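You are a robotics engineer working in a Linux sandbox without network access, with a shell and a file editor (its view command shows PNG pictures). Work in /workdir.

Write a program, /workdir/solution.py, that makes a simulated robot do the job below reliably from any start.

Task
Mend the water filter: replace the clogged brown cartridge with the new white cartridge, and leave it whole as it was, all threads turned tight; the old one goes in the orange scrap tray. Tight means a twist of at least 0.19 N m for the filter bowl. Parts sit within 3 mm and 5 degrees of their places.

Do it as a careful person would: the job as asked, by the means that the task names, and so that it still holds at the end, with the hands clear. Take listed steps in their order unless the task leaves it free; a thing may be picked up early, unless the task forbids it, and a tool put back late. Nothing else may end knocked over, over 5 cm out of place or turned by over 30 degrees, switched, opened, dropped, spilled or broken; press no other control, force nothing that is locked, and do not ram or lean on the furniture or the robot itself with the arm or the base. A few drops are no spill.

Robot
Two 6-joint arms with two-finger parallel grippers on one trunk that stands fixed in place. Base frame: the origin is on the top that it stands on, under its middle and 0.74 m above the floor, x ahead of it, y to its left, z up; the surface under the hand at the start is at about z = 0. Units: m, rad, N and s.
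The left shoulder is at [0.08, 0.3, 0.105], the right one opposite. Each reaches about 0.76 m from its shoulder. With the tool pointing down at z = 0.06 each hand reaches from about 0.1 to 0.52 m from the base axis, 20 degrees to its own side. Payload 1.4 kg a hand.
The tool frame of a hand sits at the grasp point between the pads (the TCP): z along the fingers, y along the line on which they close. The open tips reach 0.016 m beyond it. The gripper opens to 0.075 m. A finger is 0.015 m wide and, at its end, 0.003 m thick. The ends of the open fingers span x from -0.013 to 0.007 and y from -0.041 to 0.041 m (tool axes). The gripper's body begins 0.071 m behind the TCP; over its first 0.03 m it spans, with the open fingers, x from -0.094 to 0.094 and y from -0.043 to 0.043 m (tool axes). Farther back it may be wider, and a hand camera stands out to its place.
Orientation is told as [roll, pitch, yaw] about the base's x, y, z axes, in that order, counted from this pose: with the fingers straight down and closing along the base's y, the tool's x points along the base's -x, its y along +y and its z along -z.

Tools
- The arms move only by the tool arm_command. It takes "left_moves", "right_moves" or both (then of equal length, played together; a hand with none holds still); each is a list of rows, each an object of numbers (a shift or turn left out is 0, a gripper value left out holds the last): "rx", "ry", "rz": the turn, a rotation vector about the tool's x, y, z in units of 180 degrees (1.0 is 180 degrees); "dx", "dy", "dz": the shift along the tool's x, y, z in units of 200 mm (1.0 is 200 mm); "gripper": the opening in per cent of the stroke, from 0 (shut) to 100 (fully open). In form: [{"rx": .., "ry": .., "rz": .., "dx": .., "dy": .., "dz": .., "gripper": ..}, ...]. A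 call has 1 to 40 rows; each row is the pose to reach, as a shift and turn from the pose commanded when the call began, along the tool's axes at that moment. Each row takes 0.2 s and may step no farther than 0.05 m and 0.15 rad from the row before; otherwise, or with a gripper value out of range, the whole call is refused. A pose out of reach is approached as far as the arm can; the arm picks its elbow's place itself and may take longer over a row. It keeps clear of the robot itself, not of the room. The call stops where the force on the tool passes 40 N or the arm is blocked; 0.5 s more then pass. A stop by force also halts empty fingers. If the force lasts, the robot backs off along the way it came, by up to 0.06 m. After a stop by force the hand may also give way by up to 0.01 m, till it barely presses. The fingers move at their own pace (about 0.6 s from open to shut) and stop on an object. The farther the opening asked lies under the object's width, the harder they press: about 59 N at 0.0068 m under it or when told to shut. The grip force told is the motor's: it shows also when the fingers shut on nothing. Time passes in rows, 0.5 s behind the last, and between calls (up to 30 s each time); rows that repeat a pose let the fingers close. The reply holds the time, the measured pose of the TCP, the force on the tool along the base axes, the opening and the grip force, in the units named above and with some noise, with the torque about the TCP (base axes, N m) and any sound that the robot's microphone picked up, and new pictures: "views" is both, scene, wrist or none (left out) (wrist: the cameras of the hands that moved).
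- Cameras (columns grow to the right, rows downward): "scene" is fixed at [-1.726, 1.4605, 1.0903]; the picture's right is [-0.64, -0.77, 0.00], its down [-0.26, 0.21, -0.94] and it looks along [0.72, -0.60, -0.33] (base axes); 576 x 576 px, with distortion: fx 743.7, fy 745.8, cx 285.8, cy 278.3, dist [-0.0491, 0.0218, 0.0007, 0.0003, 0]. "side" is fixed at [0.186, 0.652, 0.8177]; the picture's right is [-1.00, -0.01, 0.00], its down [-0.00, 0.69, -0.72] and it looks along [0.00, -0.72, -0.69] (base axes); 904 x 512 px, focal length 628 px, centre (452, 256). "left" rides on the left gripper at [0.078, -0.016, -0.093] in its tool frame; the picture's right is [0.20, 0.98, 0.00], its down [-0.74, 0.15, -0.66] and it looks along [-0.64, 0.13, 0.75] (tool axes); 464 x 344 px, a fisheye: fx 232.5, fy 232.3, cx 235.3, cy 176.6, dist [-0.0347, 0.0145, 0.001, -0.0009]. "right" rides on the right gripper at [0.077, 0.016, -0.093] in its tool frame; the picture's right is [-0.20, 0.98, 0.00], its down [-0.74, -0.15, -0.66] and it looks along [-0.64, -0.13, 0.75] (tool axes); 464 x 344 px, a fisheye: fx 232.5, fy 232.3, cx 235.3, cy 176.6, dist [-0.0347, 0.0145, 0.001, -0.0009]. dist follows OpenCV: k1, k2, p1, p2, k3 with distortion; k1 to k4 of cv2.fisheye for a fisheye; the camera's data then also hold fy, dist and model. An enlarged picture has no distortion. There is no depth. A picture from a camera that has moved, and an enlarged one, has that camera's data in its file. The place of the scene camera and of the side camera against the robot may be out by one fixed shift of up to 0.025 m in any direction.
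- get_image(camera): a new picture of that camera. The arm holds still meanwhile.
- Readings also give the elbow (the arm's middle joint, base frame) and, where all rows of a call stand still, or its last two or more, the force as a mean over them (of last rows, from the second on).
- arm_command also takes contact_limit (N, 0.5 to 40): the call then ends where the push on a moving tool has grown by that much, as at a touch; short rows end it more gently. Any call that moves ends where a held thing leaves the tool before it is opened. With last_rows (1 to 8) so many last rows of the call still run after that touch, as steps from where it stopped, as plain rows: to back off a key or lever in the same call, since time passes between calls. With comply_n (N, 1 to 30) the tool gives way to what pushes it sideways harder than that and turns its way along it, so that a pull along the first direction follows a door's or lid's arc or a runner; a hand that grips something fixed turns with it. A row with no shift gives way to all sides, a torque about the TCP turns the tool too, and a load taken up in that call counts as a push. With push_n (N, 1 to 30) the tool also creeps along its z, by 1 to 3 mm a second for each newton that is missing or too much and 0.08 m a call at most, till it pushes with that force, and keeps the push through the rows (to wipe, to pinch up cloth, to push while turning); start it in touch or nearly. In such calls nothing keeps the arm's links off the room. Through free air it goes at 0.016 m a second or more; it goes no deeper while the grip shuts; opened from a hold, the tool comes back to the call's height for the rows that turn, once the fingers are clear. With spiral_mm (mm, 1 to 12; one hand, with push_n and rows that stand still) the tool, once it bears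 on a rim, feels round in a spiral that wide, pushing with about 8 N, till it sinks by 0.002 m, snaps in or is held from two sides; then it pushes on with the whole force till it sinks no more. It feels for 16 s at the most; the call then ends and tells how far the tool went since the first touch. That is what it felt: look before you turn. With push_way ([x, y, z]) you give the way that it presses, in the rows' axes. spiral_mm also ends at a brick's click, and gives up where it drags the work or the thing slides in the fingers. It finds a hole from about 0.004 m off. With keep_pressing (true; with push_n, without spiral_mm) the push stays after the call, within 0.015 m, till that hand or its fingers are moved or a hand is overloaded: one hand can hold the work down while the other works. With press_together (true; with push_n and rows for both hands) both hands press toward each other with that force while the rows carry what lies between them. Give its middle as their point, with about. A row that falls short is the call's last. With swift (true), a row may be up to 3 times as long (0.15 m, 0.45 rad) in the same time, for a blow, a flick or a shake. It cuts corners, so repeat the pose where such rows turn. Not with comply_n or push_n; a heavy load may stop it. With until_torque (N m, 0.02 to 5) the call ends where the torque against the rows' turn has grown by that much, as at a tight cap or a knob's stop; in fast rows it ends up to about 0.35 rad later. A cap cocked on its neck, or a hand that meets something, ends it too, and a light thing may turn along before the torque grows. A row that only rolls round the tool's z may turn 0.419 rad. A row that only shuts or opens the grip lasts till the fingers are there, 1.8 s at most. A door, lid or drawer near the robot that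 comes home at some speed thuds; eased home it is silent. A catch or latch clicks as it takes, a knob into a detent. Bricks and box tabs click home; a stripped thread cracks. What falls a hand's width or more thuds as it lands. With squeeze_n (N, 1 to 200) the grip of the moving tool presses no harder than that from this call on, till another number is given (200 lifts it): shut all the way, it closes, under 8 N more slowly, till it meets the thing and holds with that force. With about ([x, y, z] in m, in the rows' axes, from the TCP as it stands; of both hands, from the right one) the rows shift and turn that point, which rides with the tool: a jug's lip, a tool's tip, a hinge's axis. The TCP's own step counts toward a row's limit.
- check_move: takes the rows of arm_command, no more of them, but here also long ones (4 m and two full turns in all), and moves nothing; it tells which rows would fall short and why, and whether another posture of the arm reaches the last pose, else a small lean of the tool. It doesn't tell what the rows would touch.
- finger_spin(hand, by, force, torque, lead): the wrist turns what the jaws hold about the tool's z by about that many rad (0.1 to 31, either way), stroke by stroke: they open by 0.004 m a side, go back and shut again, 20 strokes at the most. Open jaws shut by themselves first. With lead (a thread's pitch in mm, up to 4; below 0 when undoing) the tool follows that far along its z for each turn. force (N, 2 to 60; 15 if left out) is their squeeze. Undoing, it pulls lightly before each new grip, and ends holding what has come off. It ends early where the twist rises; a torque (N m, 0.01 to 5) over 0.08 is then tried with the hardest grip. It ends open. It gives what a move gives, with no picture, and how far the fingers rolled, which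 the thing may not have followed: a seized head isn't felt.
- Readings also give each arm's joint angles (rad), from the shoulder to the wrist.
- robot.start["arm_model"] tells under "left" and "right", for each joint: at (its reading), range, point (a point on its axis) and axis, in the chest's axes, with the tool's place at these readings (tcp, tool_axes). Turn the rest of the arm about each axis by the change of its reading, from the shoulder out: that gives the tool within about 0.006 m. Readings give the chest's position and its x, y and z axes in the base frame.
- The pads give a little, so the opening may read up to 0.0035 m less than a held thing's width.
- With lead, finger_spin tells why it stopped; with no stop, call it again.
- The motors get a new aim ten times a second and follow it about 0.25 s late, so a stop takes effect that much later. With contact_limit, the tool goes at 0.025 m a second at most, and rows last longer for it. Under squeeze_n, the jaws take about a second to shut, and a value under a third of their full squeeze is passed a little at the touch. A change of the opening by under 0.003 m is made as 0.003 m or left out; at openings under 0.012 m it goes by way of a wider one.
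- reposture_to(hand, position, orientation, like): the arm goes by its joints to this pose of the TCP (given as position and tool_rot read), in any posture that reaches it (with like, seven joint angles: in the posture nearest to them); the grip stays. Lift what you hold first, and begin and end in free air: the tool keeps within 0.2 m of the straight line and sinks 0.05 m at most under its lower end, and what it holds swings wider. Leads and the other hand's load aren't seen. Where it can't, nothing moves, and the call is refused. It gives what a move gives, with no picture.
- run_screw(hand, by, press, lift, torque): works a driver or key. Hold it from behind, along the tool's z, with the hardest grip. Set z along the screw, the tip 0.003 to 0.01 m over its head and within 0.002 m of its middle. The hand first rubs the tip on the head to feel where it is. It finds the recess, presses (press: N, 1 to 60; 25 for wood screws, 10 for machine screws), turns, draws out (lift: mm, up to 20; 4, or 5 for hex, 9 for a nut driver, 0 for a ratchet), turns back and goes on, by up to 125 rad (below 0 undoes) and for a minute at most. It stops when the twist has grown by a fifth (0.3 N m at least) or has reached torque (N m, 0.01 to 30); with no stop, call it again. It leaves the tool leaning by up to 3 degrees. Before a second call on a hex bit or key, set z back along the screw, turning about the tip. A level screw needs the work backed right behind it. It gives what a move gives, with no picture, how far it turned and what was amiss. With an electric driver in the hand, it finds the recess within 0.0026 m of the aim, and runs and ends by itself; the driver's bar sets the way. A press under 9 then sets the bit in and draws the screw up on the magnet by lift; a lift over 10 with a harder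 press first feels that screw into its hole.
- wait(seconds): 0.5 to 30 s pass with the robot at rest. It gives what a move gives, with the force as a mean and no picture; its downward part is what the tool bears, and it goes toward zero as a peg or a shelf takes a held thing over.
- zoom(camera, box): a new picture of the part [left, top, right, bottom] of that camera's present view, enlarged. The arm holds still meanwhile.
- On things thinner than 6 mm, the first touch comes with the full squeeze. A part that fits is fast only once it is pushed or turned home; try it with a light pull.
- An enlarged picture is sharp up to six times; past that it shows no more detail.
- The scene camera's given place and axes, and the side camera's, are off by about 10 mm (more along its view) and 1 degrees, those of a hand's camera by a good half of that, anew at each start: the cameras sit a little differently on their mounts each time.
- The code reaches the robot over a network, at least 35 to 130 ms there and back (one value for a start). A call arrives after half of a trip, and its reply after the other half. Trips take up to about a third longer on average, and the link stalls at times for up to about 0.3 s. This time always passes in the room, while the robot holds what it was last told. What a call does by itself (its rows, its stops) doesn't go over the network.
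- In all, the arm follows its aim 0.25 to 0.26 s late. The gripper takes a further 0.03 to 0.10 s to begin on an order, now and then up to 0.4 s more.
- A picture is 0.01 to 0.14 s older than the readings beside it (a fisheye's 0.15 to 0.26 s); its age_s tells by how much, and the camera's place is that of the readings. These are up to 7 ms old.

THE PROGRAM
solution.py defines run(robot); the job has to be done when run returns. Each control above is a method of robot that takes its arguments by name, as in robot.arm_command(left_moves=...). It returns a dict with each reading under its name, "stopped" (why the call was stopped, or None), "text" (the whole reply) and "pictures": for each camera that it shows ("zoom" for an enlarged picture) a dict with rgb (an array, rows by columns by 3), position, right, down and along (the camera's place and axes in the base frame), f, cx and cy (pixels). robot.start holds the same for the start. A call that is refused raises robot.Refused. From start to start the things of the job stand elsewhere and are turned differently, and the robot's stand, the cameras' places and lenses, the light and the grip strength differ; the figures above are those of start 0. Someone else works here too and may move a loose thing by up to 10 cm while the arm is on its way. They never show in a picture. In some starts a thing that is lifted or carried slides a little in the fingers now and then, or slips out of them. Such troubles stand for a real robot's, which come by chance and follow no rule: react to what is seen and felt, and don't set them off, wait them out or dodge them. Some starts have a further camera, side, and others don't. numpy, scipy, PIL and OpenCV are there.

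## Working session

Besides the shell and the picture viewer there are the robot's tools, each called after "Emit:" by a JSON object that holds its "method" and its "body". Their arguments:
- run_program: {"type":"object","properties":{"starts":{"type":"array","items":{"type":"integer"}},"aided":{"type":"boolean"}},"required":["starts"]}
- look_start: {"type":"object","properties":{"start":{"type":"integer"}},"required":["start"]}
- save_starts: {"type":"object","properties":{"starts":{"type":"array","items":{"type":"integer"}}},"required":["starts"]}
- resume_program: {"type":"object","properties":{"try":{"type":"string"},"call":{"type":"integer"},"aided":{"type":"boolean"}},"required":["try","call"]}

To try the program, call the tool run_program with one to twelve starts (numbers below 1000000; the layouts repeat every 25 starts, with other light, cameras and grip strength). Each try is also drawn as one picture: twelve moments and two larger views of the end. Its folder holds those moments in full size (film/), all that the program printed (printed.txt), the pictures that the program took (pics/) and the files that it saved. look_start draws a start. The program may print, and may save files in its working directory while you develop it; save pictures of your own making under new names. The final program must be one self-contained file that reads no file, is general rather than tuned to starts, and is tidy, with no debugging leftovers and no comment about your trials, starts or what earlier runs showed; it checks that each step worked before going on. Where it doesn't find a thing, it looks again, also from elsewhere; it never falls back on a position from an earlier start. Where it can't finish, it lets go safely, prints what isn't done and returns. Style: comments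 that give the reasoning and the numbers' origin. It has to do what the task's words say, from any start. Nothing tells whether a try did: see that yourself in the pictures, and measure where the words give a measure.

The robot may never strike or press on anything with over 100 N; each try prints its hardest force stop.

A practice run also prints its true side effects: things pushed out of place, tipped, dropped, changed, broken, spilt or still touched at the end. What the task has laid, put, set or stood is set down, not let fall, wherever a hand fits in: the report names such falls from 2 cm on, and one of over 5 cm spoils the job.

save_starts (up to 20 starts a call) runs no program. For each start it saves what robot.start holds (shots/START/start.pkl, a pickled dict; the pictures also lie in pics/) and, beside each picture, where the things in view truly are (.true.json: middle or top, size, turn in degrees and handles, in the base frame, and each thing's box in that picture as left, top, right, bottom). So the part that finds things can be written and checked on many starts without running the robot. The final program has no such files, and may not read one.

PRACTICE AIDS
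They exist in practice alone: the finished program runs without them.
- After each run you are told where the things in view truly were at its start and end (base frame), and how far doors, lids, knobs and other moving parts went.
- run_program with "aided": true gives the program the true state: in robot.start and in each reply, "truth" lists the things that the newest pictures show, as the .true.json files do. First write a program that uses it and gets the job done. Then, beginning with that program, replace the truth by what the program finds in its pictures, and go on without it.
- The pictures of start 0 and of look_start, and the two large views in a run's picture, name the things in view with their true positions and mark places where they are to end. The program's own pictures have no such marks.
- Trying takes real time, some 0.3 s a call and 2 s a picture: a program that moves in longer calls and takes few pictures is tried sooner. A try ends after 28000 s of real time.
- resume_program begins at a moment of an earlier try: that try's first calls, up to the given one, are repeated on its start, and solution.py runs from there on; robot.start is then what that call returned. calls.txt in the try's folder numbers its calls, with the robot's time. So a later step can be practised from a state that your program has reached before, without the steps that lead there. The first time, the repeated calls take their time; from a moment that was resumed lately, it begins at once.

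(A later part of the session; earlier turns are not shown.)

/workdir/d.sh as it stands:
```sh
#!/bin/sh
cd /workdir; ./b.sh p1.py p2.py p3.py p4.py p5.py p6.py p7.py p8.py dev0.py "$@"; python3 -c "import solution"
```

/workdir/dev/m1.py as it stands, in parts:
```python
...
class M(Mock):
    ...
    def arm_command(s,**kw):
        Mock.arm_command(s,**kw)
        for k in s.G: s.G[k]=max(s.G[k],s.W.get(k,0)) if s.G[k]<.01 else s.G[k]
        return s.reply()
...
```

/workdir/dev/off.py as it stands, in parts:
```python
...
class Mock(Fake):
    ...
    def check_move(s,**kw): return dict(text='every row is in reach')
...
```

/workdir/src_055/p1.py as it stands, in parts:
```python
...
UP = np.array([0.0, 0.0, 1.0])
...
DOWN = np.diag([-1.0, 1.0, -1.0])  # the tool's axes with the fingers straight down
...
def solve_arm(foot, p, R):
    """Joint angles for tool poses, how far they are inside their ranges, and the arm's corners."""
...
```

```bash
cd /workdir && cat src/p3.py src/p4.py
```

```text
# ------------------------------------------------------------------ shapes

class Shape:
    """The outline of a thing about its own z axis.

    Drums and open tubes (radius, bottom, top) hide what is behind them. Rings (radius, z), the
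    two flanks of walls (radius, bottom, top) and straight lines (from, to) show as edges. So do
    the sides (from, to, height) of a plate: by their foot if they face the eye, else by their top.
    """

    def __init__(self, drums=(), rings=(), walls=(), lines=(), tubes=(), sides=()):
        self.drums, self.rings, self.walls = list(drums), list(rings), list(walls)
        self.lines, self.tubes, self.sides = list(lines), list(tubes), list(sides)

    def __add__(self, other):
        return Shape(**{kind: items + vars(other)[kind] for kind, items in vars(self).items()})

    def raised(self, by):
        drums, walls, tubes = ([(radius, bottom + by, top + by) for radius, bottom, top in items]
                               for items in (self.drums, self.walls, self.tubes))
        return Shape(drums, [(radius, z + by) for radius, z in self.rings], walls,
                     [(a + by * UP, b + by * UP) for a, b in self.lines], tubes,
                     [(a + by * UP, b + by * UP, height) for a, b, height in self.sides])

    def edges(self, eye, step):
        """Points about step apart on the edges that show from eye, and the edges' directions there."""
        points, tangents, lines = [], [], list(self.lines)
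        for radius, z in self.rings:
            ring = circle(radius, z, int(2 * np.pi * radius / step) + 6)
            points.append(ring)
            tangents.append(np.cross(UP, ring) / radius)
        for radius, bottom, top in self.walls:
            flank = np.arccos(min(radius / norm(eye[:2]), 1))
            for side in radius * heading(bearing(eye) + np.array([flank, -flank])):
                lines.append((side + bottom * UP, side + top * UP))
        for a, b, height in self.sides:
            lines.append(np.array([a, b]) + height * UP * (np.cross(b - a, UP) @ (eye - a) < 0))
        for a, b in lines:
            n = int(norm(b - a) / step) + 1
            points.append(a + np.outer((np.arange(n) + 0.5) / n, b - a))
            tangents.append(np.tile((b - a) / norm(b - a), (n, 1)))
        points, tangents = np.vstack(points), np.vstack(tangents)
        shown = ~self.hides(points, eye)
        return points[shown], tangents[shown]

    def hides(self, points, eye):
        way, hidden = eye - points + 1e-9, np.zeros(len(points), bool)
        a, b, c = ((u[:, :2] * v[:, :2]).sum(1) for u, v in ((way, way), (points, way), (points, points)))
        for k, (radius, bottom, top) in enumerate(self.drums + self.tubes):  # each shrunk, not to hide its own edges
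            root = np.sqrt(np.maximum(b * b - a * (c - (radius - 2e-4)**2), 0))
            near, far = (-root - b) / a, (root - b) / a
            caps = np.sort([(z - points[:, 2]) / way[:, 2] for z in (bottom + 1e-4, top - 1e-4)], 0).clip(0, 1)
            through = (k >= len(self.drums)) & (near < caps[0]) & (caps[1] < far)
            hidden |= (np.minimum(far, caps[1]) > np.maximum(near, caps[0])) & ~through
        return hidden


def drum(radius, bottom, top):
    return Shape([(radius, bottom, top)], [(radius, bottom), (radius, top)], [(radius, bottom, top)])


def polygon(corners, closed=True):
    corners = np.array(corners, float)
    return Shape(lines=list(zip(corners, np.roll(corners, -1, 0)))[:None if closed else -1])


def rectangle(half_x, half_y, z):
    return np.array([[half_x, half_y, z], [-half_x, half_y, z], [-half_x, -half_y, z], [half_x, -half_y, z]])


# The right hand at full opening (x, y, z in mm, tool axes; the left is its mirror image), measured
# from its camera's pictures: the finger edges that always show, and the corners of a finger and the palm.
FINGER_EDGES = np.array([
    [(5, 37.7, 16), (-3, 37.3, 14.5)], [(5, -38.3, 15.6), (-3, -37.6, 14.3)],
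    [(-5.1, 36.9, 13), (-44.9, 39, -36.1)], [(-5, -37.2, 13), (-45.1, -38.1, -36)],
    [(5.9, 40.3, 15), (8.2, 43.9, -11.9)], [(6.2, -40.7, 15), (8, -43.5, -12)],
    [(7.5, 45, -14), (-4.9, 68, -41.5)], [(7.3, -44.9, -14), (-3, -69.7, -40.7)]]) / 1000
FINGER_CORNERS = np.array([(7, 36.5, 17), (-4, 36.5, 16), (7, 42, 17), (-57, 37.5, -48), (15, 37.5, -66),
                           (-4, 71, -41), (-12, 74, -50), (8, 62, -70), (-60, 58, -70)]) / 1000
PALM_CORNERS = np.array(list(itertools.product((-96, 8), (-62, 62), (-68, -110)))) / 1000


# ------------------------------------------------------------------- views

Sight = namedtuple("Sight", "pose match length")  # match: the share of the edges, that long in all, that fit


def evidence(*sights):
    """The length of edge that fits beyond chance, which gives a match of 0.45. Rival readings of a picture go by it."""
    return sum((sight.match - 0.45) * sight.length for sight in sights)


class View:
    """A hand camera's picture, placed by the arm's readings and the camera's measured mount."""

    def __init__(self, arm, picture):
        self.arm, self.rgb = arm, picture["rgb"]
        self.tool = compose(camera_pose(picture), inverse(arm.given_camera))
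        self.eye, self.axes = compose(self.tool, arm.camera)
        self.focal = np.array([picture["f"], picture.get("fy", picture["f"])])
        self.centre, self.lens = np.array([picture["cx"], picture["cy"]]), np.r_[1, picture["dist"][:4]]
        finger = FINGER_CORNERS - [0, (FULL_OPENING - arm.gap) / 2, 0]
        self.hand = [ConvexHull(corners).equations for corners in (finger, finger * [1, -1, 1], PALM_CORNERS)]
        self.screens = []  # (shape, pose) of whatever else stands in the way
        # Logarithms make edges and colours the same in light and shade. Colour edges count double.
        logs = np.log(self.rgb.astype(np.float32) + 25)
        self.soft = cv2.GaussianBlur(2 * logs - logs.mean(2, keepdims=True), (0, 0), 0.8)

    def project(self, X):
        local = (X - self.eye) @ self.axes
        off = norm(local[..., :2], axis=-1) + 1e-12
        angle = np.arctan2(off, local[..., 2])
        bent = angle * np.polyval(self.lens[::-1], np.minimum(angle**2, 2.5))
        return local[..., :2] * (bent / off)[..., None] * self.focal + self.centre

    def shows(self, X):
        """Which points are inside the picture, whose corners past 1.09 rad are black, and not hidden."""
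        pixels = self.project(X)
        shown = ((pixels > 4) & (pixels < np.array(self.rgb.shape[1::-1]) - 5)).all(-1)
        shown &= norm((pixels - self.centre) / self.focal, axis=-1) < 1.07
        eye, local = ((Y - self.tool[0]) @ self.tool[1] for Y in (self.eye, X))
        for faces in self.hand:  # with a margin, or its strong edges would be taken for a faint one beside them
            rate = (local - eye) @ faces[:, :3].T
            crossing = (0.0015 - faces[:, :3] @ eye - faces[:, 3]) / (rate + 1e-12)
            shown &= np.where(rate < 0, crossing, 0).max(-1) > np.where(rate < 0, np.inf, crossing).min(-1)
        for shape, (p, R) in self.screens:
            shown &= ~shape.hides((X - p) @ R, (self.eye - p) @ R)
        return shown

    def outline(self, shape, pose, pivot, step):
        """The shape's edges in the picture: pixels, normals, weights, and how they answer to its motion."""
        p, R = pose
        points, tangents = shape.edges((self.eye - p) @ R, step)
        X = p + points @ R.T
        shown = self.shows(X)
        X, tangents = X[shown], tangents[shown] @ R.T
        pixels = self.project(X)
        slopes = np.stack([(self.project(X + 1e-4 * axis) - pixels) / 1e-4 for axis in LEVEL], 2)
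        along = np.einsum("nij,nj->ni", slopes, tangents)
        normals = along[:, ::-1] * [1, -1] / norm(along, axis=1)[:, None]
        across = np.einsum("ni,nij->nj", normals, slopes)
        weights = norm(along, axis=1) / norm(across, axis=1)  # an edge seen end-on counts for little
        return pixels, normals, weights, np.hstack([across, np.cross(X - p - R @ pivot, across)])

    def contrast(self, pixels, normals, reach):
        """Edge strength across each point, out to reach pixels either way."""
        lines = pixels[:, None] + np.arange(-reach - 1, reach + 2)[:, None] * normals[:, None]
        total = 0
        for aside in (-2.5, -0.8, 0.8, 2.5):  # averaging along the edge mutes grain and speckle
            at = (lines + aside * (normals[:, ::-1] * [1, -1])[:, None]).astype(np.float32)
            total = total + cv2.remap(self.soft, at, None, cv2.INTER_LINEAR, borderMode=cv2.BORDER_REPLICATE)
        return norm(total[:, 2:] - total[:, :-2], axis=2) / 8

    def fit(self, shape, pose, spread, pivot=np.zeros(3), step=0.003):
        """Lays the shape on the picture's edges.

        The columns of spread are the likely errors of pose: a shift of pivot and a turn about it.
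        """
        rng, moved, size = np.random.default_rng(0), np.zeros(spread.shape[1]), spread.shape[1]
        for stage, scale in enumerate((1, 0.3, 0, 0, 0, 0)):
            pixels, normals, weights, slopes = self.outline(shape, pose, pivot, step if scale else step / 2)
            if len(pixels) < 15:
                return Sight(pose, 0.0, 0.0)
            slopes, each = slopes @ spread, np.arange(len(pixels))
            if scale:  # a random search over the whole spread, on edges that are blurred less and less
                scatter = scale * np.sqrt((slopes**2).sum(1).mean())
                reach = int(3.2 * scatter) + 5
                edges = self.contrast(pixels, normals, reach)
                edges /= edges + 0.05
                trials = rng.normal(size=(4000, size)) * scale
                for turn in range(7):
                    blur = max(1, scatter / 6 * 0.6**turn)
                    ridge = cv2.GaussianBlur(edges, (0, 1), blur) - cv2.GaussianBlur(edges, (0, 1), 3 * blur + 2)
                    ridge = np.pad(ridge / (ridge.std() + 1e-9), ((0, 0), (1, 1)))
                    at = np.rint(trials @ slopes.T).astype(int).clip(-reach - 1, reach + 1) + reach + 1
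                    score = ridge[each, at] @ weights / weights.sum() - 0.015 * ((trials + moved)**2).sum(1)
                    best = trials[np.argsort(-score)[:40]]
                    jitter = rng.normal(size=(1000, size)) * rng.uniform(0.08, 0.4, (1000, 1)) * scale * 0.65**turn
                    trials = np.vstack([best, np.repeat(best, 25, 0) + jitter])
                change = best[0]
            else:  # then least squares on the nearest edge, with strays weighted down
                reach = max(3, 7 - stage)
                edges, steps = self.contrast(pixels, normals, reach), np.arange(-reach, reach + 1)
                k = np.argmax(edges * np.exp(-0.5 * (steps / reach)**2), 1).clip(1, 2 * reach - 1)
                before, peak, after = (edges[each, k + d] for d in (-1, 0, 1))
                found = (peak >= np.maximum(before, after)) * weights * peak**2 / (peak**2 + 0.03**2)
                offsets = steps[k] + (0.5 * (before - after) / np.minimum(before - 2 * peak + after, -1e-6)).clip(-1, 1)
                change = np.zeros(size)
                for _ in range(5):
                    weighted = slopes.T * found / (1 + (offsets - slopes @ change)**2)**2 / 4
                    change = np.linalg.solve(weighted @ slopes + np.eye(size), weighted @ offsets - moved)
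            moved, motion = moved + change, spread @ change
            R = rot(motion[3:]) @ pose[1]
            pose = pose[0] + motion[:3] + (pose[1] - R) @ pivot, R
        match = found @ (abs(offsets - slopes @ change) < 1.2) / weights.sum()
        return Sight(pose, float(match), float(weights.sum() * step / 2))

    def fit_widely(self, shape, pose, spread, pivot):
        """Drums also fit, less well, about 0.02 from their place. So a middling match is tried from all round."""
        sights = [self.fit(shape, pose, spread, pivot)]
        if sights[0].match < 0.7:
            sights += [self.fit(shape, shifted(pose, by), spread, pivot) for by in 0.018 * np.vstack([LEVEL, -LEVEL])]
        return max(sights, key=evidence)


def likely(shift, turn, axes=LEVEL):
    """A spread for View.fit from standard errors along and about the given axes."""
    return np.kron(np.eye(2), axes) * np.r_[np.broadcast_to(shift, 3), np.broadcast_to(turn, 3)]


def first_sight(view, thing):
    """Fits a thing near its noted place. The readings lean by 2 to 6 degrees about the hand."""
    hand = compose(inverse(thing.pose), view.tool)[0]
    return view.fit_widely(thing.shape(), thing.pose, likely([0.012, 0.012, 0.007], [0.06, 0.06, 0.04]), hand)


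def measure_mount(arm, picture):
    """The camera sits 5 to 20 mm and about 0.6 degrees off its given place; its own fingers show which way."""
    view = View(arm, picture)
    view.hand = []
    fingers = Shape(lines=FINGER_EDGES * arm.mirror)
    near, wider = (view.fit(fingers, view.tool, likely(shift, 0.01), arm.camera[0], 0.002) for shift in (0.005, 0.013))
    seen = wider if wider.match > near.match + 0.06 else near
    if seen.match > 0.75:
        arm.camera = compose(inverse(seen.pose), (view.eye, view.axes))


# ------------------------------------------------------------------ things
# Sizes are measured from pictures. A thing's z starts at its underside.
# Each thing has a shape for View.fit, a pattern of (colour, points, weight) for scan,
# and a body for the arms to keep clear of.

Part = namedtuple("Part", "name radius height colour")
BASE = Part("base", 0.04, 0.042, "blue")
BROWN = Part("brown cartridge", 0.026, 0.025, "orange")
WHITE = Part("white cartridge", 0.026, 0.025, "white")
LOWER_MESH = Part("lower mesh", 0.0275, 0.01, "grey")
RESIN = Part("resin cartridge", 0.026, 0.025, "orange")
UPPER_MESH = Part("upper mesh", 0.0275, 0.01, "grey")
CARBON = Part("carbon cartridge", 0.026, 0.025, "grey")
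STRAINER = Part("strainer", 0.0275, 0.0105, "green")
BOWL = Part("bowl", 0.034, 0.1455, "blue")
UPPER_PARTS = [RESIN, UPPER_MESH, CARBON, STRAINER]
CLOGGED = [BASE, BROWN, LOWER_MESH, *UPPER_PARTS, BOWL]
MENDED = [BASE, WHITE, LOWER_MESH, *UPPER_PARTS, BOWL]

SPIGOT = 0.007  # its height; it is 0.016 wide, with a 0.002 chamfer
BOWL_SEAT = 0.0345  # the tight bowl's rim over the table
BOWL_CAP = 0.1275  # the cap's top over the rim; the eight-sided knob stands on it
KNOB = 0.034  # across its flats
PITCH, THREAD = 0.002, 0.006  # the thread's pitch and length


def outline_of(part):
    if part is BASE:
        neck = Shape([(0.029, 0.0315, 0.0397)], [(0.0292, 0.0397)])
        plate = Shape(sides=[(a, b, 0.0052) for a, b in polygon(rectangle(0.0847, 0.0546, 0)).lines])
        return plate + drum(0.0398, 0.0064, 0.0315) + neck
    if part is BOWL:  # clear between its blue collar and cap
        return Shape([(0.0335, 0, 0.012), (0.034, 0.1228, BOWL_CAP - 0.002), (0.017, BOWL_CAP, part.height)],
                     [(0.0306, 0.0117), (0.034, 0.1228), (0.0315, BOWL_CAP), (0.0176, part.height)],
                     [(0.0333, 0.012, 0.1228), (0.0176, BOWL_CAP, part.height)])
    return drum(part.radius, 0, part.height)


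def border(half_x, half_y, z):
    corners = rectangle(half_x, half_y, z)
    return np.linspace(corners, np.roll(corners, -1, 0), 4, endpoint=False).reshape(-1, 3)


class Pile:
    """Parts that stand on one another: on the base, on the table or in a hand."""
    step = 0.003
    loose = THREAD  # how far a bowl on the base still has to be screwed down

    def __init__(self, parts, pose=None):
        self.parts, self.pose = list(parts), pose

    name = property(lambda self: "filter" if BASE in self.parts else self.parts[0].name)
    least_match = property(lambda self: 0.45 if BASE in self.parts else 0.5)  # the base's edges are blue on blue
    turns = property(lambda self: np.arange(0, 180 if BASE in self.parts else 1, 15) * DEG)
    reach = property(lambda self: 0.085 if BASE in self.parts else max(part.radius for part in self.parts))
    top = property(lambda self: self.level(self.parts[-1]) + self.parts[-1].height)
    pivot = property(lambda self: self.top / 2 * UP)

    def level(self, part):
        if part is BOWL:
            return BOWL_SEAT + self.loose if BASE in self.parts else 0.0
        return sum(below.height for below in self.parts[:self.parts.index(part)])

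    def foot_of(self, part):
        return self.pose[0] + self.level(part) * UP

    def shape(self):
        shape = sum((outline_of(part).raised(self.level(part)) for part in self.parts), Shape())
        if self.parts == [WHITE]:  # the shade round its foot makes it look this wide
            shape = drum(0.0265, 0, WHITE.height)
        if BOWL not in self.parts:
            return shape + Shape([(0.008, 0, 0.006)], [(0.004, SPIGOT)], [(0.008, 0, 0.005)]).raised(self.top)
        if BASE not in self.parts:
            return shape + Shape(rings=[(0.0335, 0)], walls=[(0.0335, 0, 0.012)])
        inside = Shape([(0.0275, BASE.height, 0.147)])  # seen through the bowl, its edges are too faint
        return outline_of(BASE) + outline_of(BOWL).raised(self.level(BOWL)) + inside

    def screen(self):
        """What the pile hides when it is held. The bowl is clear but for its collar and its cap."""
        if BOWL in self.parts:
            return Shape([(0.035, 0.12, BOWL_CAP)], tubes=[(0.0345, -0.001, 0.013), (0.0295, -0.001, 0.013)])
        return Shape([(self.reach, 0, self.top)])

    def pattern(self):
        lid = self.parts[-1]
        top = circle(0.024, self.top - 0.02) if lid is BOWL else circle(0.017, self.top)
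        if BASE in self.parts:
            return [(lid.colour, top, 0.4), ("blue", circle(0.032, 0.03), 0.2),
                    ("wood", border(0.07, 0.04, 0.006), -0.2), ("wood", border(0.1, 0.068, 0), 0.2)]
        return [(lid.colour, top, 0.6), ("wood", circle(self.reach + 0.017, min(self.top / 2, 0.012), 16), 0.4)]

    def body(self):
        centre = self.pose[0]
        pieces = [post(centre, 0.034, self.top - 0.018), post(centre, 0.018, self.top)] if BOWL in self.parts else [
            post(centre, 0.028, self.top), post(centre, 0.008, self.top + SPIGOT)]
        if BASE in self.parts:  # with its two pipe stubs and its plate
            pieces += [post(centre, 0.04, 0.034), block(self.pose, 0.067, 0.012, 0.032),
                       block(self.pose, 0.085, 0.055, 0.008)]
        return lambda X: np.minimum.reduce([piece(X) for piece in pieces])

    def balls(self):
        """The pile as an arm's load."""
        levels = np.linspace(0.005, self.top - 0.003, int(self.top / 0.035) + 2)
        centres = np.vstack([circle(self.reach - 0.006, z, 8) for z in levels])
        return np.c_[self.pose[0] + centres @ self.pose[1].T, np.full(len(centres), 0.009)]


def wall_behind(base, leaflet):
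    """The base is bolted square to the table, 0.45 from its edge on the leaflet's side; there the wall rises.

    It is taken to be 0.02 nearer, since the base's turn is only known to a few degrees.
    """
    back = base[1][:, 1] * np.sign((leaflet[0] - base[0]) @ base[1][:, 1])
    return lambda X: 0.43 - (X - base[0]) @ back


class Tray:
    name, parts, pose, step, least_match = "scrap tray", (), None, 0.003, 0.7
    turns, reach, floor, top = np.arange(0, 180, 10) * DEG, 0.08, 0.004, 0.028
    pivot = top * UP

    def shape(self):
        return polygon(rectangle(0.065, 0.055, self.top))

    def pattern(self):
        inside = np.vstack([border(0.056, 0.046, self.top), circle(0.025, self.top, 6)])
        return [("orange", inside, 0.6), ("orange", border(0.076, 0.066, self.top), -0.4)]

    def body(self):
        return block(self.pose, 0.065, 0.055, self.top)


class Leaflet:
    """The instructions, a leaning board that is only in the way."""
    name, pose, step, least_match = "leaflet", None, 0.008, 0.75
    turns, pivot, reach = np.arange(0, 360, 8) * DEG, 0.1 * UP, 0.09
    corners = np.array([[-0.21, 0.028, 0.265], [-0.21, -0.097, 0], [0.21, -0.097, 0], [0.21, 0.028, 0.265]])

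    def shape(self):
        return polygon(self.corners, closed=False)  # its top edge is lost against the wall

    def pattern(self):
        sides = np.linspace(self.corners[1:3], self.corners[::3], 9)[1:8:2] * [0.9, 1, 1]
        face = np.linspace(sides[:, 0], sides[:, 1], 9).reshape(-1, 3).round(4)
        before, beside = np.linspace([-0.2, -0.115, 0], [0.2, -0.115, 0], 9), rectangle(0.235, 0.015, 0) - [0, 0.085, 0]
        return [("print", face, 0.6), ("wood", np.vstack([before, beside]), 0.4)]

    def body(self):
        """A wedge, grown by 0.015 since it is only seen from afar."""
        front = np.array([0, -0.265, 0.125]) / 0.293
        back = np.array([0, 0.265, 0.069]) / 0.274
        faces = [(front, 0.088), (back, 0.094), ((1, 0, 0), 0.21), ((-1, 0, 0), 0.21), (UP, 0.265), ((0, -1, 0), 0.097)]
        return convex(self.pose, [(normal, offset + 0.015) for normal, offset in faces])
```

```bash
cd /workdir && cat src/p5.py src/p6.py; cat dev/o.sh dev/l.sh; ls runs | tail -30
```

```text
# ------------------------------------------------------------------ search

CELL = 0.007
GRID = np.array([[[x, y, 0] for y in np.arange(-0.9, 0.9, CELL)] for x in np.arange(-0.35, 0.85, CELL)])  # the table


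def ramp(x, no, yes):
    return np.clip(2 * (x - no) / (yes - no) - 1, -1, 1)


def tints(view):
    """Brightness, blueness and redness. Shade and grain move bare wood along the first two only."""
    red, green, blue = np.log(cv2.GaussianBlur(view.rgb, (0, 0), 1).astype(np.float32) + 10).transpose(2, 0, 1)
    return green, blue - red, red + blue / 2 - 1.5 * green


def learn_table(arm, views):
    """Each camera has its own cast, so colours count from that of the table between the arms' feet."""
    patch = GRID[(abs(GRID[..., 0] - 0.13) < 0.1) & (abs(GRID[..., 1]) < 0.25)]
    samples = []
    for view in views:
        column, row = np.rint(view.project(patch[view.shows(patch)])).astype(int).T
        samples.append(np.stack(tints(view), -1)[row, column])
    arm.table_tint = np.median(np.vstack(samples), 0)


def colours(view):
    """How well each pixel fits each colour, from -1 to 1. The limits lie midway between measured values."""
    light, blueness, redness = tints(view)
    blueness, redness = blueness - view.arm.table_tint[1], redness - view.arm.table_tint[2]
    neutral = np.minimum(ramp(blueness, 0.15, 0.35), ramp(blueness, 0.85, 0.65))
    pale = np.minimum(neutral, ramp(light, 4.5, 5.0))
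    ink = cv2.blur(cv2.morphologyEx(light, cv2.MORPH_BLACKHAT, np.ones((13, 13))).clip(0, 0.5), (17, 17))
    return {"wood": np.minimum.reduce([ramp(blueness, 0.35, 0.15), ramp(redness, 0.14, 0.06), ramp(light, 3.8, 4.3)]),
            "grey": neutral, "white": pale, "blue": ramp(blueness, 0.5, 0.9), "green": ramp(redness, -0.15, -0.35),
            "orange": ramp(redness, 0.04, 0.14),
            "print": np.minimum(ramp(ink, 0.02, 0.07), cv2.blur(cv2.dilate(pale, np.ones((9, 9))), (9, 9)))}


def scan(view, pattern, turns):
    """How well a pattern of (colour, points, weight) fits the view at each turn and each cell of the table."""
    fits, layers = colours(view), {}
    score = np.zeros((len(turns),) + GRID.shape[:2], np.float32)
    for colour, points, weight in pattern:
        for z in np.unique(points[:, 2]):
            if z not in layers:
                layers[z] = view.project(GRID + z * UP).astype(np.float32), view.shows(GRID.reshape(-1, 3) + z * UP)
            layer = cv2.remap(fits[colour], layers[z][0], None, cv2.INTER_LINEAR) * layers[z][1].reshape(GRID.shape[:2])
            for k, turn in enumerate(turns):
                for shift in np.rint(points[points[:, 2] == z] @ yawed(turn).T / CELL).astype(int):
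                    score[k] += np.roll(layer, -shift[:2], (0, 1)) * (weight / len(points))
    return score


def bare_table(views):
    """Places on the table as (x, y, how far bare wood reaches round them). The nearer views count for more."""
    wood = [scan(view, [("wood", np.zeros((1, 3)), 1)], np.zeros(1))[0] for view in views]
    weights = [view.shows(GRID.reshape(-1, 3)).reshape(GRID.shape[:2]) / norm(GRID - view.eye, axis=-1)**4
               for view in views]
    bare = cv2.blur(np.sum(np.multiply(wood, weights), 0) / (np.sum(weights, 0) + 1e-6), (3, 3)) > 0.3
    widths = CELL * cv2.distanceTransform(bare.astype(np.uint8), cv2.DIST_L2, 5)
    return (GRID + widths[..., None] * UP)[::4, ::4].reshape(-1, 3)


def peaks(score, turns, count):
    score = score.copy()
    for _ in range(count):
        k, i, j = np.unravel_index(score.argmax(), score.shape)
        yield float(score[k, i, j]), (GRID[i, j], yawed(turns[k]))
        score[:, max(i - 4, 0):i + 5, max(j - 4, 0):j + 5] = -1


def levelled(view, pose):
    """Where a thing stands, given that it is upright: its seeming lean is the camera's own."""
    level = rot(swing(pose[1][:, 2], UP))
    return (view.eye + level @ (pose[0] - view.eye)) * [1, 1, 0], level @ pose[1]


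def search(view, thing, cells=True):
    """The best sight of a thing on these cells of the table, if there is any, with a weight."""
    score = np.where(cells, scan(view, thing.pattern(), thing.turns), -1)
    found, shape = [], thing.shape()
    for colour_fit, pose in peaks(score, thing.turns, 2):
        if colour_fit < 0.35:
            break
        # The colours fix the thing's place in the picture. A camera that leans or sits
        # otherwise than it is read moves it along the line of sight.
        ray = pose[0] + thing.pivot - view.eye
        slide = ray / min(ray[2], -0.2 * norm(ray))
        spread = np.hstack([0.04 * np.vstack([np.outer(slide, np.cross(LEVEL, ray)[:, 2]), LEVEL]),
                            0.007 * np.r_[slide, 0, 0, 0][:, None],
                            likely([2.2 * thing.step, 2.2 * thing.step, 0.002], [0.005, 0.005, 0.06])])
        sight = view.fit(shape, pose, spread, thing.pivot, thing.step)
        if sight.match > thing.least_match:
            found.append((colour_fit * sight.match**2 * sight.length / norm(ray), sight))
    return sorted(found, key=lambda pair: -pair[0])[:1]


def place_in(views, thing, cells=True):
    """The place on which most of the views agree, or None. Single views are up to 0.04 out."""
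    found = [(weight, levelled(view, sight.pose)) for view in views for weight, sight in search(view, thing, cells)]
    if not found:
        return None
    weights, places = np.array([w for w, _ in found]), np.array([pose[0] for _, pose in found])
    yaws = np.array([bearing(pose[1][:, 0]) for _, pose in found])
    near = cdist(places, places) < 0.07
    weights = weights * near[np.argmax(near @ weights)]
    fold = 1 if thing.turns[-1] > np.pi else 2  # most things look the same after half a turn
    return weights @ places / weights.sum(), yawed(np.angle(weights @ np.exp(1j * fold * yaws)) / fold)


# ---------------------------------------------------------------- planning

# A hold: how high over the underside of what is lifted the fingers pinch it, and how far they tilt.
Hold = namedtuple("Hold", "height tilt")
PINCH = np.array([0.0015, 0, 0.01])  # the point between the pads that goes on a part's axis, 0.007 from the tips
AMPLE, ENOUGH = 0.035, 0.01  # clearances
# The soft wrist bears a hard pull or push only if that goes through its pitch axis,
# which lies 0.24 behind the tips and 0.044 aside.
STRAIGHT = 10 * DEG
PRESS = Hold(0.008, STRAIGHT)  # the hold on the mesh, with the tips just off the cartridge under it
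FROM_BELOW = Hold(0.021, STRAIGHT)  # the hold on the brown cartridge, counted from its spigot's tip
UPSIDE_DOWN = (BROWN.height + SPIGOT) * UP, np.diag([1.0, -1.0, -1.0])
HANDS = "the two hands"  # where the brown cartridge and its mesh go to be parted


def grasp(hold, yaw):
    """The tool's pose from the middle of the underside of what it holds."""
    R = leaning(yaw, hold.tilt)
    return hold.height * UP - R @ PINCH, R


def holds(parts):
    """Ways to take these parts, the best first. A tilt lets the camera see under them."""
    if parts[0] is BOWL:  # as low as it goes with the cap and the knob 0.011 from the palm
        ways = (0.075, 30), (0.07, 37), (0.065, 45), (0.058, 52), (0.047, 60)
        return [Hold(height, tilt * DEG) for height, tilt in ways]
    if parts[-1] is LOWER_MESH:
        height, tilts = Pile(parts).level(LOWER_MESH) + PRESS.height, (10, 25, 36)
    elif len(parts) > 1:  # the pads bear on the wider mesh over the lowest cartridge
        height, tilts = Pile(parts).level(RESIN if RESIN in parts else parts[0]) + 0.016, (30, 15, 42, 0)
    else:
        height, tilts = 0.012, (25, 10, 0, 36, -15)
    return [Hold(height, tilt * DEG) for tilt in tilts]


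def stand_off(parts, hold):
    """How far the hand draws back until its tips are 0.025 over the parts or beside them."""
    return min(0.06 / max(np.sin(hold.tilt), 0.01), (Pile(parts).top - hold.height + 0.039) / np.cos(hold.tilt))


def lift_of(parts, pile):
    """How far parts rise to come clear of a pile: the bowl has to pass the strainer's spigot at 0.155."""
    return 0.14 if parts[0] is BOWL and isinstance(pile, Pile) and BASE in pile.parts else 0.045


def openings(arm, target, bottom, hold, back, lift):
    """The yaws round a place, 9 degrees apart, and how clear the hand is at each as it comes, lifts and goes."""
    turns = np.arange(-126, 127, 9) * DEG
    p, R = grasp(hold, arm.azimuth(bottom) + turns)
    p = bottom + np.stack([p, backed((p, R), back / 2)[0], backed((p, R), back)[0], p + lift / 2 * UP, p + lift * UP])
    R = np.broadcast_to(R, p.shape + (3,))
    clear = np.minimum(arm.clearance(p, R, target, FULL_OPENING).min(0), AMPLE) - 0.002 * abs(turns)
    for failed in arm.failed:  # what went wrong is tried again only if nothing else is left
        unlike = norm((arm.joints((p, R)) - failed) * LEVER, axis=-1).min(0)
        clear -= (0.002 + 0.9 * np.maximum(clear - 1.3 * ENOUGH, 0)) * np.exp(-(unlike / 0.07)**2)
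    return arm.azimuth(bottom) + turns, clear


def access(arm, target, bottom, parts, hold):
    """The clearance and the yaw with which an arm can best take or leave parts whose underside is at bottom."""
    yaws, clear = openings(arm, target, bottom, hold, stand_off(parts, hold), lift_of(parts, target))
    return clear.max(), yaws[clear.argmax()]


def seat_on(target, parts):
    """Where the underside of parts comes to lie on a pile or in the tray."""
    height = target.floor if isinstance(target, Tray) else Pile(target.parts + parts).level(parts[0])
    return target.pose[0] + height * UP


def ratchet(arms, pile):
    """The arm, hold and yaws for the widest clear strokes on the knob, in whole flats of 45 degrees."""
    choices = []
    for arm, tilt in itertools.product(arms, (36, 42, 30, 48, 55)):
        hold = Hold(BOWL_CAP + 0.012, tilt * DEG)
        yaws, clear = openings(arm, pile, pile.pose[0] + (BOWL_SEAT + 0.003) * UP, hold, 0.06, 0.015)
        for flats in (1, 2, 3):
            for first in range(len(yaws) - 5 * flats):
                least = clear[first:first + 5 * flats + 1].min()
                choices.append((least + 0.012 * flats * (least > 2 * ENOUGH), arm, hold, yaws[first], flats * 45 * DEG))
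    score, *choice = max(choices, key=lambda c: c[0])
    if score < 0:
        raise Trouble("neither hand can turn the knob")
    return choice


def meeting(arm):
    """The place and the yaw at which an arm best holds its load level for the other to pull at it.

    The elbows swing out backward for this, so near the wall the hands have to meet further ahead.
    """
    xs, ys, zs, turns = np.arange(0.12, 0.3, 0.02), (0, -0.05, 0.05), (0.3, 0.35, 0.4), (0, -20, 20)
    grid = np.array(list(itertools.product(xs, ys, zs, turns)))
    yaws = bearing(arm.other.foot - arm.foot) + grid[:, 3] * DEG
    clear = AMPLE
    for hand, yaw in ((arm, yaws), (arm.other, yaws + np.pi)):
        for back in (0.02, 0.06, 0.1):
            pose = grid[:, :3] - back * heading(yaw), leaning(yaw, 90 * DEG + STRAIGHT)
            clear = np.minimum(clear, hand.clearance(*pose, HANDS, FULL_OPENING))
    k = np.argmax(clear - 0.02 * norm(grid[:, :3] - [0.16, 0, 0.35], axis=1) - 1e-4 * abs(grid[:, 3]))
    if clear[k] < 0:
        raise Trouble("there is no room for the hands to meet")
    return grid[k, :3], yaws[k]
#!/bin/sh
# overview of troubles
for d in /workdir/runs/$1*; do echo "== $(basename $d) $(tail -1 $d/dev.txt | sed 's/  */ /g')"; grep -E "TROUBLE|CHECK|NOTE|< twist|Traceback" $d/dev.txt | grep -v "torque grew\|hardest press of base, trunk or arm so far: [0-9]* N'\]$" | sed 's/  */ /g' | uniq | cut -c1-${2:-190} | head -${3:-14}; done
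#!/bin/sh
# l.sh run from to
awk -v a=$2 -v b=$3 '$1>=a && $1<=b' /workdir/runs/$1*/dev.txt | grep -v 'NOTE None \["[a-z]* joints allow[^"]*"\]$' | sed 's/  */ /g' | cut -c1-${4:-200}
052_start254
052_start255
052_start256
052_start257
052_start258
052_start259
052_start260
053_start2
054_start261
054_start262
054_start263
054_start264
054_start265
054_start266
054_start276
054_start277
054_start301
054_start326
055_start267
055_start268
055_start269
055_start270
055_start271
055_start272
055_start273
055_start274
055_start275
055_start278
055_start279
055_start280
```

```bash
cd /workdir && ls runs/055_start270/*.pkl && grep -n "STEP" runs/055_start270/dev.txt | head -20 && echo /workdir/runs/055_start270/state_426.pkl > resume.txt && ./d.sh x1.py && tail -3 solution.py
```

```text
runs/055_start270/state_262.pkl
runs/055_start270/state_299.pkl
runs/055_start270/state_321.pkl
runs/055_start270/state_339.pkl
runs/055_start270/state_363.pkl
runs/055_start270/state_379.pkl
runs/055_start270/state_406.pkl
runs/055_start270/state_41.pkl
runs/055_start270/state_426.pkl
runs/055_start270/state_465.pkl
runs/055_start270/state_474.pkl
runs/055_start270/state_481.pkl
runs/055_start270/state_486.pkl
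runs/055_start270/state_502.pkl
runs/055_start270/state_517.pkl
runs/055_start270/state_533.pkl
runs/055_start270/state_540.pkl
runs/055_start270/state_558.pkl
runs/055_start270/state_565.pkl
runs/055_start270/state_570.pkl
runs/055_start270/state_579.pkl
runs/055_start270/state_584.pkl
runs/055_start270/state_598.pkl
runs/055_start270/state_613.pkl
runs/055_start270/views.pkl
19:  41   85.3  STEP ['bas+bro+low+res+upp+car+str+bow', 'whi'] [None, None]
304: 262  365.4  STEP ['bas+bro+low+res+upp+car+str+bow', 'whi'] [None, None]
385: 299  396.0  STEP ['bas+bro+low+res+upp+car+str', 'whi'] [None, 'bow']
417: 321  420.9  STEP ['bas+bro+low+res+upp+car+str', 'whi', 'bow'] [None, None]
450: 339  442.1  STEP ['bas+bro+low', 'whi', 'bow'] [None, 'res+upp+car+str']
484: 363  470.1  STEP ['bas+bro+low', 'whi', 'bow', 'res+upp+car+str'] [None, None]
514: 379  489.7  STEP ['bas', 'whi', 'bow', 'res+upp+car+str'] ['bro+low', None]
566: 406  520.0  STEP ['bas', 'whi', 'bow', 'res+upp+car+str'] ['low', 'bro']
599: 426  544.6  STEP ['bas', 'whi', 'bow', 'res+upp+car+str'] ['low', None]
655: 465  586.8  STEP ['bas', 'whi', 'bow', 'res+upp+car+str'] ['low', None]
686: 474  597.4  STEP ['bas', 'whi', 'bow', 'res+upp+car+str'] ['low', None]
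712: 481  603.1  STEP ['bas', 'whi', 'bow', 'res+upp+car+str'] ['low', None]
733: 486  609.1  STEP ['bas', 'whi', 'bow', 'res+upp+car+str'] ['low', None]
781: 502  623.6  STEP ['bas', 'whi', 'bow', 'res+upp+car+str'] ['low', None]
803: 517  643.5  STEP ['bas', 'whi', 'bow', 'res+upp+car+str', 'low'] [None, None]
825: 533  657.6  STEP ['bas', 'whi', 'bow', 'res+upp+car+str'] ['low', None]
851: 540  667.8  STEP ['bas', 'whi', 'bow', 'res+upp+car+str'] ['low', None]
904: 558  682.3  STEP ['bas', 'whi', 'bow', 'res+upp+car+str'] ['low', None]
930: 565  689.4  STEP ['bas', 'whi', 'bow', 'res+upp+car+str'] ['low', None]
951: 570  693.0  STEP ['bas', 'whi', 'bow', 'res+upp+car+str'] ['low', None]
    finally: pickle.dump(D.views,open('views.pkl','wb')); say('END real %.0f cpu %.0f'%(time.time()-t0,time.process_time()))
MAX_FAILURES = 3
STOP_AT=lambda s: WHITE in s.filter.parts
```

Emit:
{"method": "resume_program", "body": {"try": "055_start270", "call": 426, "aided": true}}

```text
start 270: the program ran to its end; ended at 624 s after 81 calls; force stops 0; side effects: none; picture: runs/056_start270/film.png
truly, at the start (base frame, m): white cartridge middle [0.07, 0.098, 0.016], turned -46.0 degrees; mesh screen middle [0.165, 0.23, 0.076], turned -90.0 degrees; resin cartridge middle [0.165, 0.229, 0.093], turned -91.0 degrees; mesh screen middle [0.166, 0.229, 0.111], turned -91.0 degrees; carbon cartridge middle [0.166, 0.228, 0.128], turned -94.0 degrees; top strainer middle [0.166, 0.229, 0.146], turned -93.0 degrees; filter bowl middle [0.165, 0.23, 0.107], turned -87.0 degrees; clogged brown cartridge middle [0.165, 0.23, 0.058], turned -90.0 degrees; orange scrap tray top [0.224, -0.088, 0.004], turned -78.0 degrees; filter leaflet middle [0.409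, 0.329, 0.133], turned -88.0 degrees; orange scrap tray middle [0.224, -0.088, 0.014], turned -78.0 degrees
truly, at the end (base frame, m):
```

```bash
cd /workdir && cat runs/056_start270/printed.txt; sh dev/l.sh 056_start270 426 520 170 | grep -v "fit \|^ *[0-9]* [0-9.]* \. " | head -60; sh dev/l.sh 056_start270 436 470 170 | grep " \. "
```

```text
 426 0.0 > recover
 426 0.0 STEP ['bas', 'whi', 'bow', 'res+upp+car+str'] ['low', None]
 426 0.0 > stack left white cartridge -2.4333
 431 556.0 > centre left white cartridge 0.0700 0.0030
 433 557.4 > centre left white cartridge 0.0460 0.0020
 435 559.0 > centre left white cartridge 0.0370 0.0010
 439 561.6 > press left 0.0250 
 467 587.2 > withdraw left
 471 590.4 > recover
 471 590.4 STEP ['bas', 'whi+low', 'bow', 'res+upp+car+str'] [None, None]
 471 590.4 > take white cartridge whi+low left h0.033/t25 -2.1587
 475 593.4 > close_in left white cartridge 0.0452
 487 604.8 > parting white cartridge whi+low 
 487 604.8 < parting whi+low
 487 604.8 > recover
 487 604.8 STEP ['bas', 'bow', 'res+upp+car+str'] ['whi+low', None]
 487 604.8 > stack left filter -0.1137
 490 610.1 > centre left filter 0.0870 0.0030
 492 611.4 > centre left filter 0.0630 0.0020
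 496 614.5 > centre left filter 0.0540 0.0010
 500 617.2 > seat left filter 0.0420 
 502 619.7 > withdraw left
 505 623.8 > inspect left white cartridge
 507 623.8 > recover
 507 623.8 STEP ['bas+whi+low', 'bow', 'res+upp+car+str'] [None, None]
 507 623.8 END real 123 cpu 5
 436 560.3 . l n2 p [64.3 91.7 57.0] aim-p [1.3 -2.2 -1.2] [-0.3 -0.2 0.3] F [ 1. -0.6 1. ] T [70.0 40.0 -10.0] gap 53.4
 438 561.6 . l n2 p [66.8 91.9 58.3] aim-p [-1.4 -0.6 -0.1] [0.1 0.4 -0.7] F [-1.3 0.8 -0.8] T [-50.0 -50.0 70.0] gap 53.4
 440 564.1 . l n8 p [66.6 92.4 46.5] aim-p [0.1 -3.4 -1.7] [-0.6 -0.2 -0.5] F [ 0.2 -0.7 8.6] T [50.0 70.0 10.0] gap 53.4
 441 565.4 . l n1 g0 200 p [67.1 92.4 46.5] aim-p [-0.4 -3.4 -1.7] [-0.6 -0.2 -0.8] F [-1.2 1.8 7.7] T [-10.0 20.0 10.0] gap 53.0
 442 566.4 . l n1 p [66.8 92.6 46.1] aim-p [-0.1 -3.6 -2.8] [-0.6 -0.2 -0.6] F [-0.7 0.4 16.3] T [-60.0 -60.0 50.0] gap 53.0
 443 567.2 . l n1 p [66.9 92.3 46.1] aim-p [-0.2 -3.3 -4.3] [-0.6 -0.2 -0.9] F [-1.2 1.4 20.1] T [-100.0 -80.0 50.0] gap 53.0
 444 568.0 . l n1 p [66.9 92.4 46.0] aim-p [-0.2 -3.4 -5.7] [-0.6 -0.2 -0.9] F [-2.6 -0.7 20.3] T [-140.0 -120.0 40.0] gap 53.0
 445 568.9 . l n1 p [66.7 92.4 45.9] aim-p [0.0 -3.4 -7.1] [-0.5 -0.1 -0.8] F [-1.4 -0.6 21.4] T [-130.0 -120.0 10.0] gap 53.0
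 446 569.7 . l n1 p [66.7 92.4 45.9] aim-p [0.0 -3.4 -8.6] [-0.5 -0.1 -0.8] F [-1.9 0.8 21.3] T [-150.0 -110.0 -20.0] gap 53.0
 447 570.5 . l n1 p [66.7 92.4 45.9] aim-p [0.0 -3.5 -10.1] [-0.5 -0.1 -0.8] F [-1.4 -0.3 21.4] T [-140.0 -70.0 60.0] gap 53.0
 448 571.4 . l n1 p [66.8 92.4 45.9] aim-p [-0.1 -3.5 -11.6] [-0.5 -0.1 -0.8] F [-2.4 -0.1 20.8] T [-170.0 -80.0 10.0] gap 53.0
 449 572.2 . l n1 p [66.8 92.4 45.9] aim-p [-0.1 -3.5 -13.1] [-0.5 -0.1 -0.8] F [-1.7 -0.3 21.1] T [-120.0 -70.0 40.0] gap 53.0
 450 573.0 . l n1 p [66.8 92.4 45.9] aim-p [-0.0 -3.5 -14.6] [-0.5 -0.1 -0.8] F [-1.4 -0.5 20.9] T [-140.0 -60.0 20.0] gap 53.0
 451 573.9 . l n1 p [66.8 92.4 45.9] aim-p [-0.0 -3.5 -16.1] [-0.5 -0.1 -0.7] F [-1.8 1.2 21.1] T [-180.0 -70.0 30.0] gap 53.0
 452 574.7 . l n1 p [66.9 92.4 45.9] aim-p [-0.1 -3.5 -17.6] [-0.5 -0.1 -0.7] F [-1.1 0.2 21.4] T [-130.0 -40.0 30.0] gap 53.0
 453 575.5 . l n1 p [66.9 92.4 45.9] aim-p [-0.1 -3.5 -19.1] [-0.5 -0.1 -0.7] F [-1.2 -0.2 21.4] T [-120.0 -120.0 20.0] gap 53.0
 454 576.4 . l n1 p [66.9 92.4 45.9] aim-p [-0.1 -3.5 -20.6] [-0.5 -0.1 -0.7] F [-1.9 0.2 19.9] T [-140.0 -60.0 -10.0] gap 53.0
 455 577.2 . l n1 p [66.9 92.4 45.9] aim-p [-0.1 -3.5 -22.1] [-0.5 -0.1 -0.7] F [-1.9 1.1 20.8] T [-160.0 -120.0 40.0] gap 53.0
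 456 578.0 . l n1 p [66.9 92.4 45.9] aim-p [-0.1 -3.6 -23.6] [-0.5 -0.1 -0.7] F [-2.6 1.1 20. ] T [-160.0 -160.0 10.0] gap 53.0
 457 578.9 . l n1 p [66.9 92.4 45.9] aim-p [-0.1 -3.6 -25.1] [-0.5 -0.0 -0.7] F [-1.6 1. 20.7] T [-150.0 -110.0 0.0] gap 53.0
 458 579.7 . l n1 p [67.0 92.4 45.9] aim-p [-0.2 -3.6 -26.6] [-0.5 -0.0 -0.7] F [-1.8 0.3 21. ] T [-190.0 -120.0 20.0] gap 53.0
 459 580.6 . l n1 p [67.0 92.4 45.9] aim-p [-0.2 -3.6 -28.1] [-0.5 -0.0 -0.7] F [-2. -0.8 20.3] T [-140.0 -120.0 30.0] gap 53.0
 460 581.4 . l n1 p [67.0 92.4 45.9] aim-p [-0.2 -3.6 -29.6] [-0.5 -0.0 -0.7] F [-1.1 0.2 21. ] T [-120.0 -110.0 40.0] gap 53.0
 461 582.2 . l n1 p [67.0 92.4 45.9] aim-p [-0.1 -3.6 -31.1] [-0.5 -0.0 -0.7] F [-1.3 0.6 20.8] T [-130.0 -90.0 -10.0] gap 53.0
 462 583.1 . l n1 p [67.0 92.4 45.9] aim-p [-0.1 -3.6 -32.6] [-0.5 -0.0 -0.7] F [-2.1 0.5 21.3] T [-120.0 -140.0 10.0] gap 53.0
 463 583.9 . l n1 p [67.0 92.4 45.9] aim-p [-0.1 -3.6 -34.1] [-0.5 -0.0 -0.7] F [-1.4 0.1 20.9] T [-120.0 -100.0 10.0] gap 53.0
 464 584.7 . l n1 p [67.0 92.4 45.8] aim-p [-0.1 -3.6 -35.5] [-0.5 -0.0 -0.7] F [-1.8 -0.5 20.6] T [-150.0 -100.0 10.0] gap 53.0
 465 585.6 . l n1 p [67.1 92.4 45.8] aim-p [-0.2 -3.7 -37.0] [-0.5 -0.0 -0.7] F [-1.7 -0.1 19.8] T [-130.0 -80.0 0.0] gap 53.0
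 466 586.4 . l n1 p [67.1 92.4 45.8] aim-p [-0.2 -3.7 -38.5] [-0.5 -0.0 -0.7] F [-1.2 1. 20.6] T [-140.0 -130.0 10.0] gap 53.0
 467 587.2 . l n1 p [67.3 87.3 77.3] aim-p [-0.2 5.1 -31.5] [1.5 -0.0 0.0] F [-0.5 0.4 -1.4] T [-50.0 -10.0 20.0] gap 53.0
 468 588.1 . l n1 p [66.5 84.4 109.3] aim-p [0.8 2.9 -32.0] [0.7 0.0 0.3] F [-0.5 -0.1 -1.2] T [-50.0 40.0 -50.0] gap 53.0
 469 589.1 . l n1 g100 200 p [66.1 88.5 110.3] aim-p [1.2 -1.2 -33.0] [-0.1 0.1 0.1] F [ 0. -0.3 -1.2] T [-30.0 -40.0 -30.0] gap 75.0
 470 590.4 . l n3 p [71.5 94.9 121.4] aim-p [-0.8 -2.2 -1.8] [-0.4 0.3 -0.8] F [-0.5 0.2 -2.6] T [20.0 -60.0 30.0] gap 75.0
```

```bash
cd /workdir && cat src/probe.py; cat runs/056_start270/calls.txt | sed -n '1,5p;435,450p' | cut -c1-250; grep LOOK runs/056_start270/dev.txt | sed 's/  */ /g' | cut -c1-220 | head -12
```

```text
import numpy as np
def run(robot):
    s=robot.start
    for k in s:
        if k.startswith(('left_','right_')) and 'joint' not in k and 'elbow' not in k: print(k,s[k])
    print(s.get('stopped'), s['text'][-400:])
    seen={}
    for cam in ('left','right','scene','side'):
        try: r=robot.get_image(camera=cam)
        except Exception as e: continue
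        for t in r.get('truth',[]):
            if 'centre' in t: seen[t['name'],tuple(t['centre'])]=t['tilt']
    for k,v in seen.items(): print(k,v)
1 3.8 s arm_command
2 4.0 s check_move
3 8.2 s arm_command
4 8.3 s get_image
5 8.7 s check_move
435 559.2 s get_image
436 560.3 s arm_command
437 560.4 s get_image
438 561.6 s arm_command
439 561.7 s get_image
440 564.1 s arm_command
441 565.4 s arm_command
442 566.4 s arm_command
443 567.2 s arm_command
444 568.0 s arm_command
445 568.9 s arm_command
446 569.7 s arm_command
447 570.5 s arm_command
448 571.4 s arm_command
449 572.2 s arm_command
450 573.0 s arm_command
```

```bash
cd /workdir && ./b.sh p1.py p2.py p3.py p4.py p5.py p6.py p7.py p8.py && cat >> solution.py <<'EOF'

def run(robot):
    np.set_printoptions(precision=4, suppress=True, linewidth=200)
    print(robot.start['text'])
    R = Rotation.from_euler("xyz", robot.start["left_tool_rot"]).as_matrix() @ DOWN
    p = np.array(robot.start["left_position"])
    foot = np.array([0.06, 0.3, 0])
    print(solve_arm(foot, p, R)[:2])
    for d in (0.0, 0.0005, 0.0015, 0.003, 0.005, 0.008, 0.012, 0.02):
        s = R.T @ (-d * UP) / 0.2
        print(d, robot.check_move(left_moves=[dict(dx=s[0], dy=s[1], dz=s[2])])['text'])
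    for d in (0.0015, 0.0015, 0.0015, 0.003, 0.005):
        s = R.T @ (-d * UP) / 0.2
        r = robot.arm_command(left_moves=[dict(dx=s[0], dy=s[1], dz=s[2])])
        print(d, r['text'], {k: v for k, v in r.items() if k not in ('text',) and not k.startswith(('left_', 'right_', 'chest'))})
EOF
```

```text
(no output)
```

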